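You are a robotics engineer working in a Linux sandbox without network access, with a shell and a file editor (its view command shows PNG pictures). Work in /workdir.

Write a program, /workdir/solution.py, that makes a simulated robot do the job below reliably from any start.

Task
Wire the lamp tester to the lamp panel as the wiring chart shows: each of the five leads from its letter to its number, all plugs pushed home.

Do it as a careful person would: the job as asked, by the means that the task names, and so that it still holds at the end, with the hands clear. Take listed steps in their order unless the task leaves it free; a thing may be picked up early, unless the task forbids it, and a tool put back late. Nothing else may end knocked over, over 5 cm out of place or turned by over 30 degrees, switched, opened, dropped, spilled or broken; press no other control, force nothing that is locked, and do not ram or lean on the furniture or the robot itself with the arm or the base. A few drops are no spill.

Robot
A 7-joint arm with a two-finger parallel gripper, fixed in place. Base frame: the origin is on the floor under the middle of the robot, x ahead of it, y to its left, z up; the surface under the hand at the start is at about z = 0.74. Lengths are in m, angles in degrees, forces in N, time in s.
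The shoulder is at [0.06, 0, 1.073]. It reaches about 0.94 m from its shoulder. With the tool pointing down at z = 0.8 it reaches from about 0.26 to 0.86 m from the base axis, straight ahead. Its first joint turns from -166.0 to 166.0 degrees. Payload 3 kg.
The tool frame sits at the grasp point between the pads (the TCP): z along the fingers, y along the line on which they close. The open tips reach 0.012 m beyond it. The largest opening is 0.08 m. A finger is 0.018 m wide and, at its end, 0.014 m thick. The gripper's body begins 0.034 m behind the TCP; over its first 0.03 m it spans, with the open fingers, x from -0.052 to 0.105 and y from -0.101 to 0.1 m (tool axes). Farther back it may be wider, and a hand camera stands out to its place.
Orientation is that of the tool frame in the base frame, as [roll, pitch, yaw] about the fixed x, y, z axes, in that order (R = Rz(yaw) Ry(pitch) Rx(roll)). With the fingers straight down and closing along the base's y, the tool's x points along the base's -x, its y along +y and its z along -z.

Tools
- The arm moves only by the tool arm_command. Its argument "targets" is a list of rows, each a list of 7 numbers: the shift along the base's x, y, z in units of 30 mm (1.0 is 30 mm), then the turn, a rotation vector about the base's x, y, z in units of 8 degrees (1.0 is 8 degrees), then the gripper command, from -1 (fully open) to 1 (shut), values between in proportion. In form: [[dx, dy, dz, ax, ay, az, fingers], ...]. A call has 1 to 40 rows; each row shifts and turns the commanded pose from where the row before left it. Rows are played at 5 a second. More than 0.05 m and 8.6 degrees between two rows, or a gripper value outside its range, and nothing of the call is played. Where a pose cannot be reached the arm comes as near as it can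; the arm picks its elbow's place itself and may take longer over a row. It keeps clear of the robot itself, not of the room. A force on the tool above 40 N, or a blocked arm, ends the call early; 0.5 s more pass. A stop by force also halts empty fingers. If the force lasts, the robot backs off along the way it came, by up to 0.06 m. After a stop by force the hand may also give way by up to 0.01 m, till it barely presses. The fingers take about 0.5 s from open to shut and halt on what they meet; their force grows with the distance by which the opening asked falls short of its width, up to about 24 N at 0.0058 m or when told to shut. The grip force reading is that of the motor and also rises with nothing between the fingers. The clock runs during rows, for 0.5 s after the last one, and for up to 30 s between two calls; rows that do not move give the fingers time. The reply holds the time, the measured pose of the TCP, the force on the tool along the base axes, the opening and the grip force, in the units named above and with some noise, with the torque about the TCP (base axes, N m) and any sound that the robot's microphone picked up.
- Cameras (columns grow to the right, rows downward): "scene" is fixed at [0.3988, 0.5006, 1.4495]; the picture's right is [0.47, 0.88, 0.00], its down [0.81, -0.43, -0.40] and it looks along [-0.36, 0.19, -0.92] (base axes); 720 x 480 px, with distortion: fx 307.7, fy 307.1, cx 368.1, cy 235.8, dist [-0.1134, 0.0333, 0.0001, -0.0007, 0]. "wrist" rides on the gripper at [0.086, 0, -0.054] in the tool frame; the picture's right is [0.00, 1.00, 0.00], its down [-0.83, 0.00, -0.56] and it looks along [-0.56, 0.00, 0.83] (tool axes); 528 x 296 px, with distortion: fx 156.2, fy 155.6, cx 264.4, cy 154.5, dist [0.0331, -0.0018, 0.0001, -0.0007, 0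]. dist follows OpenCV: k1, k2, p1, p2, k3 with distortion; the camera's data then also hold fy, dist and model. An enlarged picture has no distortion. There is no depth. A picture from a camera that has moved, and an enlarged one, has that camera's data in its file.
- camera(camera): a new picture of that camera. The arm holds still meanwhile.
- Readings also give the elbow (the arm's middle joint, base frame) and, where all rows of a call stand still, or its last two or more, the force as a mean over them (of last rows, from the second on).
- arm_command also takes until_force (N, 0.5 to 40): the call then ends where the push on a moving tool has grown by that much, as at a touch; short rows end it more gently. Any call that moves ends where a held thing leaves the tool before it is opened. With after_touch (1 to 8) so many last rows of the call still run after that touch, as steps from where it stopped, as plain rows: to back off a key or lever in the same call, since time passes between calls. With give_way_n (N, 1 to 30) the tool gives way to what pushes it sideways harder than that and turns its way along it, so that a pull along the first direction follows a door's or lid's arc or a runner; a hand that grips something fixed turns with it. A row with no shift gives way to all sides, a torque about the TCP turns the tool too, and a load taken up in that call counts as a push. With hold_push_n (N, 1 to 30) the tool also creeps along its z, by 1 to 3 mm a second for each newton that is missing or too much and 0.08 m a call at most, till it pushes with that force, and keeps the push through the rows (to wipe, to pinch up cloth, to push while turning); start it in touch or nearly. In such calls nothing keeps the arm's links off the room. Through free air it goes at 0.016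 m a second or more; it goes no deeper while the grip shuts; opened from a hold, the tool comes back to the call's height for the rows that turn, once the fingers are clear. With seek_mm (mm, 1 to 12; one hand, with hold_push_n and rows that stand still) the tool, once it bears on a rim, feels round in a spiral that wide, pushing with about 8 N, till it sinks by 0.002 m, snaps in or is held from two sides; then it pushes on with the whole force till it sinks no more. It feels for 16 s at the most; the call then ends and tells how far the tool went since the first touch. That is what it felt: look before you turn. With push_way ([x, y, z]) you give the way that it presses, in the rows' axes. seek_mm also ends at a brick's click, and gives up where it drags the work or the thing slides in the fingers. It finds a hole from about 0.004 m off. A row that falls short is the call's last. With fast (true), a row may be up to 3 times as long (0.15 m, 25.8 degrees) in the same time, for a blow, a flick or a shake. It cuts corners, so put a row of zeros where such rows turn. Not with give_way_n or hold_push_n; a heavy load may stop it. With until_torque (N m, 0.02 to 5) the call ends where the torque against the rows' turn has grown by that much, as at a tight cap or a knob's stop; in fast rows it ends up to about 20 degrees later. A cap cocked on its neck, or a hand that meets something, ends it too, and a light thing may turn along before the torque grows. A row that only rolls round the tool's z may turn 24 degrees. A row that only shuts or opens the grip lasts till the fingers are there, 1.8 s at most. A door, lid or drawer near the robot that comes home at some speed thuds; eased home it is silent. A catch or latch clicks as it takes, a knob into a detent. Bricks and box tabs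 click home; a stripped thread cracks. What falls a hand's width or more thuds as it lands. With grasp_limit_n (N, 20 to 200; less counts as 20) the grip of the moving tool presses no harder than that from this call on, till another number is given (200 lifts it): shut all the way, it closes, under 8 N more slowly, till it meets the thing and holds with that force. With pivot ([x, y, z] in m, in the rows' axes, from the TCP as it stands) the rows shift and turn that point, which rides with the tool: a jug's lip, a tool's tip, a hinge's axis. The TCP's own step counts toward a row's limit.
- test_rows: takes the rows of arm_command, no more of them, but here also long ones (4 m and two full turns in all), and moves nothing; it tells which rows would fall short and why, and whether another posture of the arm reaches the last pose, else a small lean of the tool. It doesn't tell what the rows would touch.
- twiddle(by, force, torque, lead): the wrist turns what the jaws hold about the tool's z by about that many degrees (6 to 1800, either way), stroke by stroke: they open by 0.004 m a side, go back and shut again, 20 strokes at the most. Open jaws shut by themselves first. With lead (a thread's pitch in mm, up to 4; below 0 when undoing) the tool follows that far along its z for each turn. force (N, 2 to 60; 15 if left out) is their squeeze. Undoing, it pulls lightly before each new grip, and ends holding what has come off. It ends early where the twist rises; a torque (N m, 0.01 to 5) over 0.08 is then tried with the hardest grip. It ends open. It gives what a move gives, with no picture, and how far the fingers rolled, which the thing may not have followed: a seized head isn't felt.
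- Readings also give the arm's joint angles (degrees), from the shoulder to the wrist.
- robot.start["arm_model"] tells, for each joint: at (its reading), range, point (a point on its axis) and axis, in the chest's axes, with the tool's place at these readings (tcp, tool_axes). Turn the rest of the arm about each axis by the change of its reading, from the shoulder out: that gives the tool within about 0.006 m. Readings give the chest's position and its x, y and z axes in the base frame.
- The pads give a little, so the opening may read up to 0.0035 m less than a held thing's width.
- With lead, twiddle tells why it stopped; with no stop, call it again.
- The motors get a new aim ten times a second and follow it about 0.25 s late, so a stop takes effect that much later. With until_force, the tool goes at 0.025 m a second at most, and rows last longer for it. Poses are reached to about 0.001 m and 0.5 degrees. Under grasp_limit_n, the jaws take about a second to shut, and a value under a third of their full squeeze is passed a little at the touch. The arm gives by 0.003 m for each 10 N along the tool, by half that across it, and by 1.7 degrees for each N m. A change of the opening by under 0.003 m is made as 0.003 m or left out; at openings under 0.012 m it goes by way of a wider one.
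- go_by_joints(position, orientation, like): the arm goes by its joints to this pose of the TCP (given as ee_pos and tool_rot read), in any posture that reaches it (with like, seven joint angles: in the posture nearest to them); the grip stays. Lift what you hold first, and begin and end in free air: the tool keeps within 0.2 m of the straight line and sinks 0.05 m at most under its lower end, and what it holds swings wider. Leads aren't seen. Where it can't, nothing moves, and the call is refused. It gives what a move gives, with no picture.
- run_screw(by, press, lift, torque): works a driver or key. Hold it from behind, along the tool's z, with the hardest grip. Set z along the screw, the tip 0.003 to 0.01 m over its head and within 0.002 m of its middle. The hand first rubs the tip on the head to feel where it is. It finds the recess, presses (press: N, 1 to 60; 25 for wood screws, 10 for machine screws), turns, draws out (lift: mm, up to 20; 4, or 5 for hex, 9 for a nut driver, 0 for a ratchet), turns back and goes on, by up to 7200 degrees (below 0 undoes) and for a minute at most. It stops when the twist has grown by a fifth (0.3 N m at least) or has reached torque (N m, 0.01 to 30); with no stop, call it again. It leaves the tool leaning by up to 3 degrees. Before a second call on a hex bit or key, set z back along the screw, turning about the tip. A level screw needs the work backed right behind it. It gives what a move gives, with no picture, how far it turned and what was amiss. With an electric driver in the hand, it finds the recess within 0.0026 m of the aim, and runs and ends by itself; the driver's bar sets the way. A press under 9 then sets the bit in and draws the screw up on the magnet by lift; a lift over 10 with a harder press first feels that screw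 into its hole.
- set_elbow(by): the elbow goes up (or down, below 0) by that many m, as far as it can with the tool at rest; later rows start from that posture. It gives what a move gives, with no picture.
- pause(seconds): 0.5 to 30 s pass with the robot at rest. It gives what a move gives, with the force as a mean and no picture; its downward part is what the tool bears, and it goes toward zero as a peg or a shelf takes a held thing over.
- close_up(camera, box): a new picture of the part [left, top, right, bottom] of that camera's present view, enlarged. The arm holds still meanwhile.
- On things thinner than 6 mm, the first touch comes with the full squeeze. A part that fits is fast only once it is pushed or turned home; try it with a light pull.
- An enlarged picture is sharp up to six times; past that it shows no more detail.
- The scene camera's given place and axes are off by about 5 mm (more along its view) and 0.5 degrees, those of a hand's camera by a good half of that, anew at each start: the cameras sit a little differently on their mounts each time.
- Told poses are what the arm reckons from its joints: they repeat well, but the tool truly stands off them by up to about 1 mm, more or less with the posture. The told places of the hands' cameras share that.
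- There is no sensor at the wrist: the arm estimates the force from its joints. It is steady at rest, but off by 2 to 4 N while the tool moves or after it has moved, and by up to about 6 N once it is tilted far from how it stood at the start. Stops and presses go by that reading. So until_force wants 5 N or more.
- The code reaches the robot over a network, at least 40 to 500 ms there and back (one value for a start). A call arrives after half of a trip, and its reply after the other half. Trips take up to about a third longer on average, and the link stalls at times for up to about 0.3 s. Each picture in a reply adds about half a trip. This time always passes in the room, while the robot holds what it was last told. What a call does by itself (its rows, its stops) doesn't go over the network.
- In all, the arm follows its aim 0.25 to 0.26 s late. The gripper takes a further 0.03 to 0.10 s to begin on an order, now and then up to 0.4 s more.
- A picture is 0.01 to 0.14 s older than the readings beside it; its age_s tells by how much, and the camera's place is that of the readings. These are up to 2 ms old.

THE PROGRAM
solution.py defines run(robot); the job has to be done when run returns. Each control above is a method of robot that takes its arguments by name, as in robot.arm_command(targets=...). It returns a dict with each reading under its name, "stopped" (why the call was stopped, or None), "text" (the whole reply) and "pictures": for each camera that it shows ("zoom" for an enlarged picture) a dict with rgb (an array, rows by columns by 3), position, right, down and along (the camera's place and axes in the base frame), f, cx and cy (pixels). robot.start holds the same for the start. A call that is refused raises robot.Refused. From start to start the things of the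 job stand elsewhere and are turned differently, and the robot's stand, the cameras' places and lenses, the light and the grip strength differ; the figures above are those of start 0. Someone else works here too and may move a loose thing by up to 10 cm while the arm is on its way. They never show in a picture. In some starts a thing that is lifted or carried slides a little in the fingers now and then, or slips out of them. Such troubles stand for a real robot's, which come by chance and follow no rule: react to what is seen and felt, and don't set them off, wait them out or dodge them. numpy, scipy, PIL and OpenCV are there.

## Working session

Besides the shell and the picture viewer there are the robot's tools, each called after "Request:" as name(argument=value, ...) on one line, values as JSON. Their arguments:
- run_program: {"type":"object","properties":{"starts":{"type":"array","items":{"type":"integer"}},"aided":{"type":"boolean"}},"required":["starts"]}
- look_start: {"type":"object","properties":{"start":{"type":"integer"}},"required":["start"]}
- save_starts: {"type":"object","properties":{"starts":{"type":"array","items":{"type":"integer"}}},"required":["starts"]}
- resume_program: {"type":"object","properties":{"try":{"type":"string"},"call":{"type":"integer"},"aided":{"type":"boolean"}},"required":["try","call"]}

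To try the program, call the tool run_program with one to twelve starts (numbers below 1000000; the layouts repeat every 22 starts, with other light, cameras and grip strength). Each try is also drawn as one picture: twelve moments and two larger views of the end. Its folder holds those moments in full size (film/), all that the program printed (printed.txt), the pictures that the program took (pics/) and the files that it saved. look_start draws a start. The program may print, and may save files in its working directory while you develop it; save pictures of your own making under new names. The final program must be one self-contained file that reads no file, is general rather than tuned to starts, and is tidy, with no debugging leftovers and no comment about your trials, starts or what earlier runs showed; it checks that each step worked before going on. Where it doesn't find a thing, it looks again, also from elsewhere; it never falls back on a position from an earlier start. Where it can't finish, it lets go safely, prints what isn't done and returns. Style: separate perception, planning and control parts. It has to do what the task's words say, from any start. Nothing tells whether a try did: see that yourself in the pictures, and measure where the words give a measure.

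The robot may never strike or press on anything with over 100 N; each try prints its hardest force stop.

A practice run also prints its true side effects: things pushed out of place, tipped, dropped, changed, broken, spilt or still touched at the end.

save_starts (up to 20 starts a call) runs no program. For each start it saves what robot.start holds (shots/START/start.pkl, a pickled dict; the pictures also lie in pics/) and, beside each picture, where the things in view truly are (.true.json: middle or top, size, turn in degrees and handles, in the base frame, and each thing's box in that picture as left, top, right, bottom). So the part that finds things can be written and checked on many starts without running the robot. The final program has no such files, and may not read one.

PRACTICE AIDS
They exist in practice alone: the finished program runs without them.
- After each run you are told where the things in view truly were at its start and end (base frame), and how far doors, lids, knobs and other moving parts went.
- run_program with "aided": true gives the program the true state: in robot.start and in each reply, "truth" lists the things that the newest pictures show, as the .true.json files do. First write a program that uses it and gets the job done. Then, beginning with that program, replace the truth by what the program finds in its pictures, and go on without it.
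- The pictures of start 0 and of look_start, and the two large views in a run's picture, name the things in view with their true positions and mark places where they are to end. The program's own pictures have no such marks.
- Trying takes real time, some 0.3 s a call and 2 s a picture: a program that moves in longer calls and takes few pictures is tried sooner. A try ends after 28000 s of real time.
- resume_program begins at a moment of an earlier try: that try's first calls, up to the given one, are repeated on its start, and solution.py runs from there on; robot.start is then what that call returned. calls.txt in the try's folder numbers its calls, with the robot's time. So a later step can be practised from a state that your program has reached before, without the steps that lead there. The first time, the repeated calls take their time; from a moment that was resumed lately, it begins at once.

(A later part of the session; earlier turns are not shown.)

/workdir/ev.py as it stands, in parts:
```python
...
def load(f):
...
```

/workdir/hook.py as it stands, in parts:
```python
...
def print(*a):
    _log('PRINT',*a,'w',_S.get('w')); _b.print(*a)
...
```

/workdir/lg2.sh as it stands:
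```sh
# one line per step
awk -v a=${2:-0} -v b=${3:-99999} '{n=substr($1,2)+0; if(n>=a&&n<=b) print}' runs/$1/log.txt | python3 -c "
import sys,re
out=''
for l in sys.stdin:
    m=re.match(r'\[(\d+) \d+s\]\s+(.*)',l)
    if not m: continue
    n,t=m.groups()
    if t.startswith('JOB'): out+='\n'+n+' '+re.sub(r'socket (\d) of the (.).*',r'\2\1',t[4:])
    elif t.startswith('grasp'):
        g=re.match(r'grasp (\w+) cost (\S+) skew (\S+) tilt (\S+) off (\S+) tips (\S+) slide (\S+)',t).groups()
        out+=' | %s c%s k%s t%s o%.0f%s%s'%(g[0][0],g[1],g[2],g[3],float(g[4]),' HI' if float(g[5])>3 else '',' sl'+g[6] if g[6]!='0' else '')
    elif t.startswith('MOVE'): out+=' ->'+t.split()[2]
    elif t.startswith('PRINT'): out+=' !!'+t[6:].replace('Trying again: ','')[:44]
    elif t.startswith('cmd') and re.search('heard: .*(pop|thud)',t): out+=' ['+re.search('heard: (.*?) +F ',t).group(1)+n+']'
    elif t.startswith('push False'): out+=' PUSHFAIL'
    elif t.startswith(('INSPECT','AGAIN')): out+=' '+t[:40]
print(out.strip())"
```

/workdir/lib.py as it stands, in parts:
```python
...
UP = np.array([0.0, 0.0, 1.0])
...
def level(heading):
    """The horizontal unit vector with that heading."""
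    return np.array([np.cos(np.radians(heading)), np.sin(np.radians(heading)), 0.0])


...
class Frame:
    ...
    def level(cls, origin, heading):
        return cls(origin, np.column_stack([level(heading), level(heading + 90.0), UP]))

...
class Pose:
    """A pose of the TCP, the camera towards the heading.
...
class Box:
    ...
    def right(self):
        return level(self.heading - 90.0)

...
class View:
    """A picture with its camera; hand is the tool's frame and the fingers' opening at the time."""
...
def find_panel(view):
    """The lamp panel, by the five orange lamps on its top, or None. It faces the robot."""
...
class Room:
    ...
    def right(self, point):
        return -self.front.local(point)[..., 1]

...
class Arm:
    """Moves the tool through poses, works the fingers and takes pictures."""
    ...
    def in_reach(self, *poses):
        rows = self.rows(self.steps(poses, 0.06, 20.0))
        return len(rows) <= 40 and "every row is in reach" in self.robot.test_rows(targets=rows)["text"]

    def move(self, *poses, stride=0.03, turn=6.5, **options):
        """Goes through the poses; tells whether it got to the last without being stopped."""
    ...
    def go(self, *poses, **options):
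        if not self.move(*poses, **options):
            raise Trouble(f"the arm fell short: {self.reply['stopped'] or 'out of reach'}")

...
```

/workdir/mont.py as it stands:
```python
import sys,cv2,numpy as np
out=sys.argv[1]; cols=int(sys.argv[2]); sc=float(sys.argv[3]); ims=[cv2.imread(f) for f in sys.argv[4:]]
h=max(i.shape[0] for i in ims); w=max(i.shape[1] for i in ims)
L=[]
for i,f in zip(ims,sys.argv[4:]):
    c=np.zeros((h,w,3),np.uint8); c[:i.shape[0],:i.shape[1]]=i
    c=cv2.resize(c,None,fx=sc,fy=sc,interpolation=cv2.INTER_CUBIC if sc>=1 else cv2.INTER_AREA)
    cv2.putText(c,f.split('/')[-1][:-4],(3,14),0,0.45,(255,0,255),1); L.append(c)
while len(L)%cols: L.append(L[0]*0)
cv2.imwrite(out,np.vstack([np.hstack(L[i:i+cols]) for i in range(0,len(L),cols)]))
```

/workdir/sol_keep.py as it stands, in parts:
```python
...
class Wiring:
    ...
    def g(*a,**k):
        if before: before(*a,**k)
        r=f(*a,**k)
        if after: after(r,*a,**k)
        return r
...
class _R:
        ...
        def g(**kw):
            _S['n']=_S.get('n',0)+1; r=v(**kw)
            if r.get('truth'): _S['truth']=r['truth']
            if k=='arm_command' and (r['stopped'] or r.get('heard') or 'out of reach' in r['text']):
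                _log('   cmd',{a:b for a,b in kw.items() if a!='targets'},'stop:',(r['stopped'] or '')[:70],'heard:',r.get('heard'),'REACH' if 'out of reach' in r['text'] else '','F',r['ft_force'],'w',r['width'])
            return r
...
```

View /workdir/v/a.png

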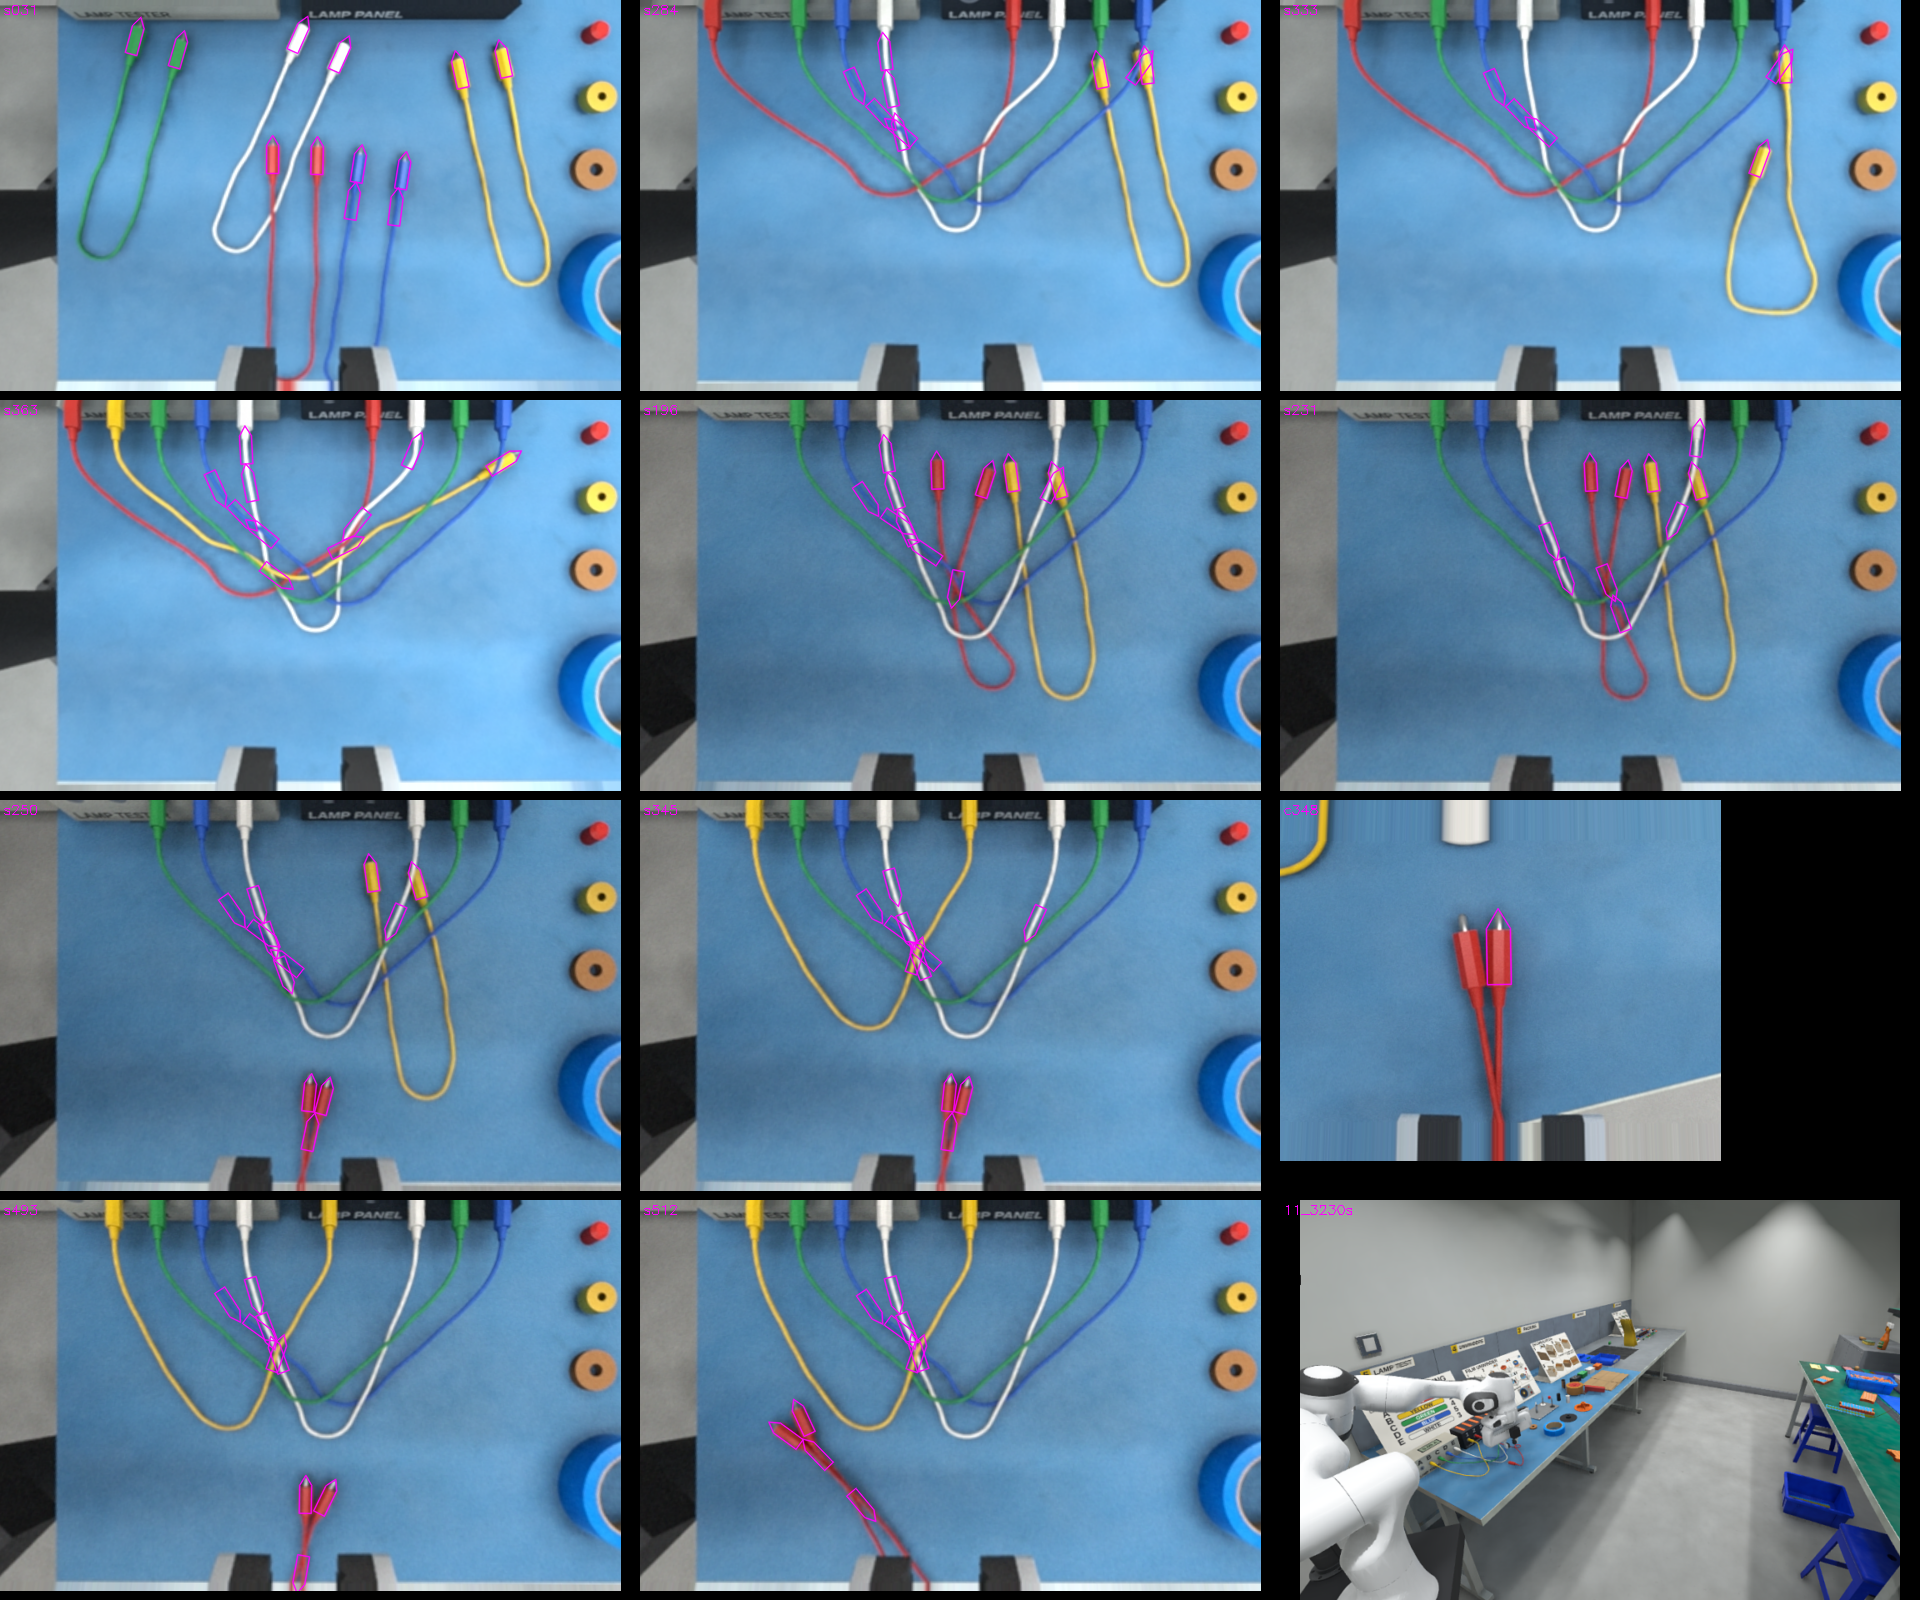

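```bash
cd /workdir; python3 - <<'E'
import pickle,numpy as np
np.set_printoptions(suppress=True,precision=3,linewidth=200)
s=pickle.load(open('shots/0/start.pkl','rb')); print(s['arm_model'])
E
ls shots | tr '\n' ' '; grep -h -B3 -A1 "40 N\|above 40\|force on the tool exceeded\|rose above" runs/019_start*/log.txt | cut -c1-200 | head -20; grep -h "cmd" runs/019_start*/log.txt | sed 's/.*stop: //' | cut -c1-75 | sed 's/row [0-9]*/row/' | sort | uniq -c | sort -rn | head; awk '{n=substr($1,2)+0; if(n>=166&&n<=207) print}' runs/019_start14/log.txt | cut -c1-200; sh lg2.sh 019_start15; sh lg2.sh 019_start9
```

```text
{'at': [62.84, -6.33, 29.25, 123.81, 3.48, 61.8, 90.3], 'range': [[-164.0, 164.0], [-99.0, 99.0], [-164.0, 164.0], [6.0, 174.0], [-164.0, 164.0], [-33.0, 179.0], [-209.0, 119.0]], 'point': [[0.06, 0.0, 0.0], [0.06, 0.0, 0.0], [0.0441, -0.031, 0.3141], [0.0409, 0.051, 0.322], [0.034, 0.4283, 0.2129], [0.034, 0.4283, 0.2129], [0.0336, 0.5162, 0.1059]], 'axis': [[0.0, 0.0, 1.0], [-0.8897, 0.4565, 0.0], [-0.0503, -0.0981, 0.9939], [-0.998, -0.0338, -0.0539], [-0.0043, 0.881, -0.473], [-1.0, -0.0051, -0.0004], [0.0004, -0.0006, -1.0]], 'slides': [False, False, False, False, False, False, False], 'tcp': [0.0336, 0.5162, 0.0059], 'tool_axes': [[-1.0, 0.0001, -0.0004], [0.0001, 1.0, -0.0006], [0.0004, -0.0006, -1.0]]}
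0 1 10 11 12 13 14 15 16 17 18 19 2 20 21 3 4 5 6 7 8 9 [866 1645s] JOB green(-73,78)h9s0.93 CLEAR
[869 1652s]  close green(-69,81)h11s0.85 (array([0.3, 0.5, 1.6]), 0, 82)
[870 1652s]  grasp CORD cost 0.55 skew 96 tilt 0 off -215.1 tips 0.4 slide 0 draw 0.008
[878 1667s]    cmd {} stop: stopped in row 1: the force on the tool passed its limit at 40 N (the  heard: None  F [-0.3, 3.9, 0.4] w 0.005
[878 1668s]  took w 0.005 off [-0.2 -1.2  1. ] F [-0.3  3.9  0.4]
--
[359 672s] JOB red(132,316)h-12s0.74 socket 1 of the tester
[362 683s]  close red(133,313)h-9s0.61 (array([36.5, -6.3, -0.7]), -6, 90)
[363 683s]  grasp body cost 2.07 skew 0 tilt 0 off 6.0 tips 1.2 slide 0 draw 0.036
[369 695s]    cmd {} stop: stopped in row 1: the force on the tool passed its limit at 40 N (the  heard: None  F [-0.3, 1.3, 0.2] w 0.0027
[369 696s] PRINT Trying again: the red lead is not held properly. w 0.0027
--
[219 347s] JOB green(-48,89)h1s0.72 socket 4 of the panel
[222 356s]  close green(-45,91)h2s0.86 (array([-0.2,  0.6, -1. ]), 0, 90)
[223 356s]  grasp CORD cost 0.56 skew -148 tilt 0 off -206.2 tips 0.4 slide 0 draw 0.008
[230 372s]    cmd {'until_force': 8.0} stop: stopped in row 6: the force on the tool passed its limit at 40 N (the  heard: None  F [0.3, 0.2, -0.1] w 0.0149
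[231 375s]  took w 0.0023 off [-0.2  0.1  0.4] F [ 0.3  0.3 -0.1]
    111 stopped in row: the force on the tool changed by as much as was ask hear
     29 stopped in row: the force on the tool changed by as much as was aske hear
      4 stopped in row: it sank and bears again, or is held from two sides;  hear
      3 stopped in row: the force on the tool passed its limit at 40 N (the  hear
      1 stopped in row: the held thing left the tool; the commanded pose is hear
      1  heard: thud  F [0.7, 0.3, -0.8] w 0.0204
      1  heard: snap  F [9.5, -18.8, 4.0] w 0.0108
      1  heard: snap  F [14.1, -14.4, 2.0] w 0.0108
      1  heard: snap  F [12.7, -19.8, 2.0] w 0.0112
      1  heard: snap  F [12.7, -17.1, 0.9] w 0.0108
[166 274s] SURVEY y(283,53)h12s0.83 y(326,46)h14s0.66 g(0,33)h-16s0.90 g(-43,20)h-15s0.85 b(321,52)h-37s0.51 b(134,151)h-132s0.42 w(121,18)h-26s0.91
[166 274s] JOB white(121,18)h-26s0.91 socket 5 of the tester
[169 284s]  close white(120,23)h-26s1.00 (array([-0.3,  0.3, -0.4]), -1, 90)
[170 284s]  grasp body cost 0.22 skew 24 tilt 38 off -6.0 tips 1.2 slide 0 draw 0.008
[180 300s]  alone [('w', 144)]
[180 300s]  took w 0.0111 off [-0.1 -0.7  0.3] F [0.8 3.4 2.4]
[183 304s]  gauge [-1.9 -0.  -4.9 -4.6  0.7] 0.41 white truth (array([-0.6,  0.8, -0.2]), 0, 92)
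[189 311s]    cmd {'until_force': 26.0} stop: stopped in row 21: the force on the tool changed by as much as was ask heard: None  F [2.1, 3.3, 0.5] w 0.0112
[189 316s]  push False lean 0.0 plug-home [-9.5 -1.2 -0.2] w 0.0112 F [2.1 3.3 0.5]
[192 319s]  gauge [-0.3 -0.   0.   8.1  0.8] 0.38 white truth (array([0.7, 0.1, 4.6]), 1, 97)
[199 329s]    cmd {'hold_push_n': 22.0, 'seek_mm': 4.0, 'push_way': [-0.7072095912296614, 0.7070039561931568, 0.0]} stop: stopped in row 3: it sank and bears again, or is held from two sides;  heard: 
[199 334s]  push True lean 0.0 plug-home [-0.7  0.1 -2.3] w 0.0111 F [0.1 2.  0.9]
[204 339s]  gauge [ 2.7  0.1  1.  -1.   0. ] 0.4 white truth (array([2.5, 0.2, 0.6]), 0, 90)
[207 343s] SURVEY y(282,53)h12s0.83 y(326,43)h12s0.68 g(-0,33)h-16s0.89 g(-43,20)h-15s0.86 b(321,50)h-37s0.51 w(67,35)h8s0.49 w(74,72)h14s0.45
[207 343s] JOB green(-43,20)h-15s0.86 CLEAR
28 blue(229,162)h-22s0.89 p5 | b c0.00 k0 t29 o-6
56 blue(184,151)h-40s0.91 t4 | b c0.08 k12 t29 o-6
79 red(104,93)h2s0.92 t1 | b c0.16 k0 t29 o-6 sl10 [pop92] INSPECT False
117 red(73,30)h-57s0.86 p2 | b c0.69 k36 t38 o-4 HI [pop123] PUSHFAIL PUSHFAIL PUSHFAIL !!the plug does not go into socket 2 of the pa INSPECT True
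170 red(71,71)h4s0.88 p2 | b c0.03 k0 t29 o-4
200 white(-3,79)h21s0.88 CLEAR | C c0.56 k99 t0 o-229 ->(3,220)
219 blue(102,80)h-5s0.88 p5 | b c0.17 k0 t29 o-6 sl10
245 blue(16,21)h-6s0.82 t4 | b c0.59 k0 t38 o-11
275 white(15,216)h-4s0.93 t5 | b c0.00 k0 t29 o-6
302 white(104,286)h-99s0.94 p3 | b c0.62 k-180 t0 o0 ->(123,260)
322 white(135,261)h-42s0.95 p3 | b c0.00 k0 t29 o-6
346 green(3,106)h-9s0.83 p4 | b c0.13 k0 t29 o-11
376 green(-91,91)h62s0.91 t3 | b c0.00 k0 t29 o-6
404 yellow(274,140)h12s0.92 t2 | b c0.00 k0 t29 o-6
431 yellow(303,131)h-66s0.95 p1 | b c0.25 k36 t29 o-6 INSPECT True !!All five leads are plugged in as the chart s
28 red(137,134)h-12s0.94 p2 | b c0.39 k0 t29 o-6 HI
58 red(85,131)h-11s0.90 t1 | b c0.71 k0 t29 o-6 HI sl17
84 white(50,49)h13s0.92 p3 | b c0.00 k0 t29 o-6
114 white(7,62)h21s0.91 t5 | b c0.00 k0 t29 o-6
144 blue(169,49)h-12s0.79 CLEAR | C c0.56 k-137 t0 o-210 ->(163,250)
164 blue(157,273)h9s0.86 p5 | b c0.00 k0 t29 o-6
194 blue(97,288)h44s0.86 t4 | b c0.00 k0 t29 o-6
219 green(-48,89)h1s0.72 p4 | C c0.56 k-148 t0 o-206 ->(-47,140)
238 green(-43,165)h12s0.89 p4 | b c0.00 k0 t29 o-6
268 green(-95,177)h89s0.89 t3 | b c0.00 k0 t29 o-6
296 yellow(237,171)h-80s0.71 CLEAR | C c0.52 k-109 t0 o-136 ->(233,210)
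315 yellow(192,173)h13s0.95 CLEAR | C c0.51 k13 t0 o-182 ->(253,260)
334 yellow(217,280)h39s0.96 t2 | b c0.78 k20 t0 o11 !!the fingers met something above the yellow p
349 yellow(217,280)h41s0.96 t2 | b c0.87 k-160 t0 o11 ->(173,260)
370 yellow(178,260)h12s0.96 t2 | b c0.00 k0 t29 o-6
397 yellow(254,236)h-92s0.95 p1 | b c0.62 k-180 t0 o0 ->(223,220)
414 yellow(240,201)h-50s0.95 p1 | b c0.08 k12 t29 o-6 INSPECT True !!All five leads are plugged in as the chart s
```

```bash
cd /workdir; awk '{n=substr($1,2)+0; if(n>=79&&n<=170) print}' runs/019_start15/log.txt | cut -c1-190; R=runs/019_start15; ls $R/pics | grep png | sed -n 17,32p | tr '\n' ' '; python3 mont.py v/a.png 3 1.0 $R/s028.png $R/s079.png $R/c082.png $R/s117.png $R/c120.png $R/s170.png
```

```text
[79 117s] SURVEY r(152,95)h8s0.93 r(104,93)h2s0.92 y(273,141)h13s0.92 y(317,131)h13s0.90 g(-45,88)h6s0.87 g(-91,93)h7s0.85 b(46,81)h44s0.57 w(-3,79)h23s0.89 w(40,81)h20s0.86 w(12,113)h19s0.4
[79 117s] JOB red(104,93)h2s0.92 socket 1 of the tester
[82 124s]  close red(105,94)h2s1.00 (array([-1.4, -0.7,  0.4]), 0, 90)
[83 124s]  grasp body cost 0.16 skew 0 tilt 29 off -6.0 tips 1.2 slide 10 draw 0.008
[91 135s]  alone [('r', 144)]
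[91 135s]  took w 0.0112 off [-0.4  0.3  0.1] F [-1.1  2.6  0.7]
[92 135s]    cmd {} stop:  heard: pop  F [0.7, 1.3, -1.1] w 0.0112
[94 140s]  gauge [-2.   0.3 -0.8  0.8  0.2] 0.58 red truth (array([-2.5,  0.2,  0.1]), 0, 91)
[100 147s]    cmd {'until_force': 26.0} stop: stopped in row 25: the force on the tool changed by as much as was ask heard: snap  F [0.4, -0.4, -1.0] w 0.0112
[100 153s]  push True lean 0.0 plug-home [-0.  -0.2  0.6] w 0.0112 F [ 0.4 -0.4 -1. ]
[105 158s]  gauge [ 3.5 -0.   0.5 -0.9  0.1] 0.6 red truth (array([ 3.3, -0.5,  1.2]), 0, 90)
[108 160s]  gauge [ 3.4 -0.   0.5 -0.8  0.2] 0.6 red truth (array([ 3.3, -0.5,  1.2]), 0, 90)
[111 163s]  gauge [-2.6  2.   0.6 -1.5  0.2] 0.25 blue truth (array([-2.5,  3.2,  1.2]), -9, 89)
[114 168s]  gauge [ 3.2 -0.9  2.   0.9 -0.8] 0.14 blue truth (array([ -3.8, 173.6, -30.3]), -27, 95)
[114 168s] INSPECT False
[117 172s] SURVEY r(73,30)h-57s0.86 r(-83,89)h30s0.55 r(-64,122)h22s0.55 r(-51,157)h29s0.52 y(274,140)h13s0.93 y(317,130)h14s0.90 g(-47,88)h6s0.88 g(-92,93)h8s0.87 b(129,15)h-30s0.86 b(19,11
[117 172s] JOB red(73,30)h-57s0.86 socket 2 of the panel
[120 183s]  close red(75,34)h-56s0.99 (array([-0.5, -0.4,  1.4]), 4, 86)
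[121 183s]  grasp body cost 0.69 skew 36 tilt 38 off -3.5 tips 4.4 slide 0 draw 0.008
[123 186s]    cmd {} stop:  heard: pop  F [1.2, 1.7, -0.1] w 0.0432
[131 197s]  alone [('r', 144)]
[131 197s]  took w 0.011 off [0.2 0.1 3. ] F [0.  0.6 4.9]
[134 202s]  gauge [ -0.8  -2.   -6.5 -11.   -1.7] 0.37 red truth (array([ 0.9, -0.5,  1.2]), -10, 90)
[139 213s]  push False lean 0.0 plug-home [-0.6 -3.8 -2.1] w 0.0108 F [0.3 2.1 0.8]
[142 216s]  gauge [-7.   0.3  0.3  5.9 -1.6] 0.49 red truth (array([-8.7, -0.6,  5.2]), -14, 102)
[148 223s]    cmd {'until_force': 6.0} stop: stopped in row 10: the force on the tool changed by as much as was ask heard: None  F [1.9, -1.1, -0.7] w 0.0108
[149 243s]  push False lean 0.0 plug-home [-6.7  0.2 -0.6] w 0.011 F [ 5.7 -3.   0. ]
[152 246s]  gauge [ 2.   0.2  1.  16.8 -0. ] 0.48 red truth (array([ 0.2, -0.5,  2.5]), -24, 116)
[158 254s]    cmd {'hold_push_n': 22.0, 'seek_mm': 4.0, 'push_way': [-0.7086200807551886, 0.7055902360084854, 0.0]} stop: stopped in row 3: it sank and bears again, or is held from two sides
[158 263s]  push False lean 0.0 plug-home [-5.3  0.1 -3.7] w 0.011 F [ 1.2 -0.1 -0.8]
[159 265s] PRINT Trying again: the plug does not go into socket 2 of the panel. w 0.0108
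[166 277s]  gauge [ 3.5  0.   0.3 -0.5  0.2] 0.59 red truth (array([ 3.3, -0.5,  1.2]), 0, 90)
[166 277s] INSPECT True
[170 282s] SURVEY r(71,71)h4s0.88 r(72,110)h10s0.60 r(-58,120)h35s0.59 r(-78,88)h38s0.58 y(273,140)h13s0.92 y(318,130)h12s0.89 g(-46,88)h5s0.86 g(-90,92)h5s0.86 b(127,17)h-5s0.88 b(20,27)h-5
[170 282s] JOB red(71,71)h4s0.88 socket 2 of the panel
071_zoom.png 079_zoom.png 083_zoom.png 091_zoom.png 095_zoom.png 099_zoom.png 109_zoom.png 113_zoom.png 126_zoom.png 129_zoom.png 133_zoom.png 136_zoom.png 139_zoom.png 143_zoom.png 155_zoom.png 158_zoom.png 
```

View /workdir/v/a.png

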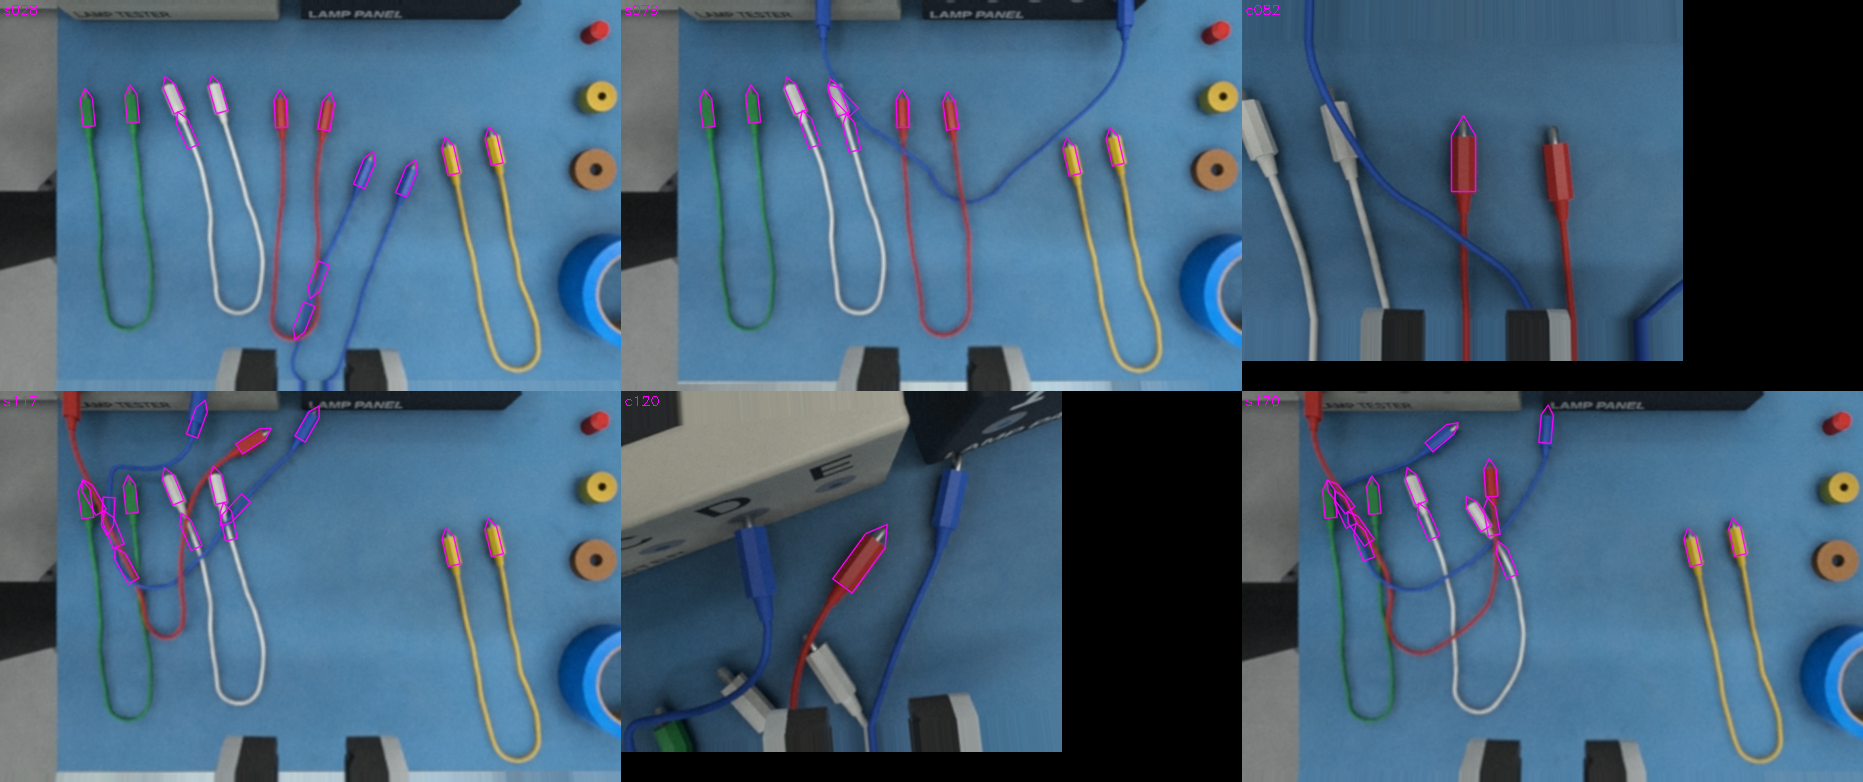

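```bash
cd /workdir; cp solution.py sol_keep.py; cat > e3.py <<'E'

def run(robot):
    arm=Arm(robot)
    for az,r in ((88,0.49),(80,0.55),(60,0.75),(45,0.40),(30,0.55),(35,0.80),(20,0.70)):
        p=r*level(az)+0.86*UP
        arm.go(Pose(p+0.1*UP,az+90.0,20.0))
        out=[]
        for tilt in (0.0,25.0,29.0,38.0):
            ok=[rel for rel in range(70,-10,-5) if arm.in_reach(Pose(p,az+rel,tilt),Pose(p-0.095*UP,az+rel,tilt))]
            out.append((tilt,min(ok,default=None),len(ok)))
        print(az,r,out)
    p=np.array([0.004,0.50,0.79])
    arm.go(Pose(p+0.15*UP,160.0,20.0))
    print(arm.move(Pose(p+0.15*UP-0.1*level(135),135.0,29.0)),arm.reply['text'][-420:])
    print(arm.in_reach(Pose(p,135.0,29.0)),arm.in_reach(Pose(p,135.0,22.0)),arm.in_reach(Pose(p,135.0,10.0)),arm.in_reach(Pose(p,135.0,38.0)))
E
cat lib.py e3.py > solution.py; python3 - <<'E'
import pickle,numpy as np,glob,json
from lib import *
for k in range(22):
    s=pickle.load(open(f'/workdir/shots/{k}/start.pkl','rb'))
    p,sc=max((find_panel(View(x)) for x in s['pictures'].values()),key=lambda g:g[1])
    print(k,(p.centre[:2]-0.226*p.right[:2]).round(2),end='; ')
E
```

```text
0 [0.16 0.52]; 1 [0.3  0.52]; 2 [0.16 0.52]; 3 [0.09 0.59]; 4 [0.24 0.51]; 5 [0.16 0.45]; 6 [0.09 0.52]; 7 [0.17 0.46]; 8 [0.12 0.56]; 9 [0.16 0.45]; 10 [0.26 0.48]; 11 [0.13 0.55]; 12 [0.16 0.52]; 13 [0.16 0.52]; Traceback (most recent call last):
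  File "<stdin>", line 6, in <module>
AttributeError: 'NoneType' object has no attribute 'centre'
```

Request:
run_program(starts=[18], aided=true)

```text
start 18: the program ran to its end; ended at 140 s after 461 calls; force stops 0; side effects: none; picture: runs/020_start18/film.png
truly, at the start (base frame, m): green lead middle [0.176, 0.343, 0.743]; green plug middle [0.071, 0.414, 0.746], turned -134.0 degrees; green plug middle [0.101, 0.445, 0.746], turned -134.0 degrees; white lead middle [0.254, 0.388, 0.743]; white plug middle [0.157, 0.469, 0.746], turned -140.0 degrees; white plug middle [0.19, 0.498, 0.746], turned -140.0 degrees; red lead middle [0.26, 0.503, 0.743]; red plug middle [0.168, 0.59, 0.746], turned -143.0 degrees; red plug middle [0.203, 0.616, 0.746], turned -143.0 degrees; blue lead middle [0.406, 0.542, 0.743]; blue plug middle [0.289, 0.591, 0.746], turned -122.0 degrees; blue plug middle [0.313, 0.628, 0.746], turned -122.0 degrees; yellow lead middle [0.354, 0.594, 0.743]; yellow plug middle [0.234, 0.651, 0.746], turned -126.0 degrees; yellow plug middle [0.27, 0.679, 0.746], turned -117.0 degrees; wiring chart middle [-0.042, 0.82, 0.873], turned 40.0 degrees
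truly, at the end (base frame, m): green lead middle [0.176, 0.343, 0.743]; green plug middle [0.071, 0.414, 0.746], turned -134.0 degrees; green plug middle [0.101, 0.445, 0.746], turned -134.0 degrees; white lead middle [0.254, 0.388, 0.743]; white plug middle [0.157, 0.469, 0.746], turned -140.0 degrees; white plug middle [0.19, 0.498, 0.746], turned -140.0 degrees; red lead middle [0.26, 0.503, 0.743]; red plug middle [0.168, 0.59, 0.746], turned -143.0 degrees; red plug middle [0.203, 0.616, 0.746], turned -143.0 degrees; blue lead middle [0.406, 0.542, 0.743]; blue plug middle [0.289, 0.591, 0.746], turned -122.0 degrees; blue plug middle [0.313, 0.628, 0.746], turned -122.0 degrees; yellow lead middle [0.354, 0.594, 0.743]; yellow plug middle [0.234, 0.651, 0.746], turned -126.0 degrees; yellow plug middle [0.27, 0.679, 0.746], turned -117.0 degrees; wiring chart middle [-0.042, 0.82, 0.873], turned 40.0 degrees
88 0.49 [(0.0, 40, 7), (25.0, 0, 15), (29.0, -5, 16), (38.0, 5, 14)]
80 0.55 [(0.0, 35, 8), (25.0, 5, 14), (29.0, -5, 16), (38.0, -5, 16)]
60 0.75 [(0.0, 35, 8), (25.0, 20, 11), (29.0, 15, 12), (38.0, 0, 15)]
45 0.4 [(0.0, 25, 10), (25.0, -5, 16), (29.0, -5, 16), (38.0, 0, 15)]
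30 0.55 [(0.0, 20, 11), (25.0, -5, 16), (29.0, -5, 16), (38.0, -5, 16)]
35 0.8 [(0.0, 40, 7), (25.0, 20, 11), (29.0, 15, 12), (38.0, 5, 14)]
20 0.7 [(0.0, 25, 10), (25.0, 5, 14), (29.0, 0, 15), (38.0, -5, 16)]
True ock: 138.8
ee_pos: [0.0751, 0.4315, 0.9409]
tool_rot: [179.7, -29.3, 135.1]
ft_force: [-1.4, 1.4, -0.2]
ft_torque: [-0.25, -0.16, 0.03]
width: 0.08
grasp_force: 0.1
joint angles: [35.9, -16.1, 50.9, 154.6, 70.9, 35.5, 72.7]
elbow: [-0.008, 0.0299, 1.3909]
joints allow a turn about the tool's z of: [40.0, -280.0]
chest position: [-0.0, 0.0, 1.0728]
chest axes: [[1.0, 0.0, 0.0], [0.0, 1.0, -0.0001], [0.0, 0.0001, 1.0]]
True True True True
```

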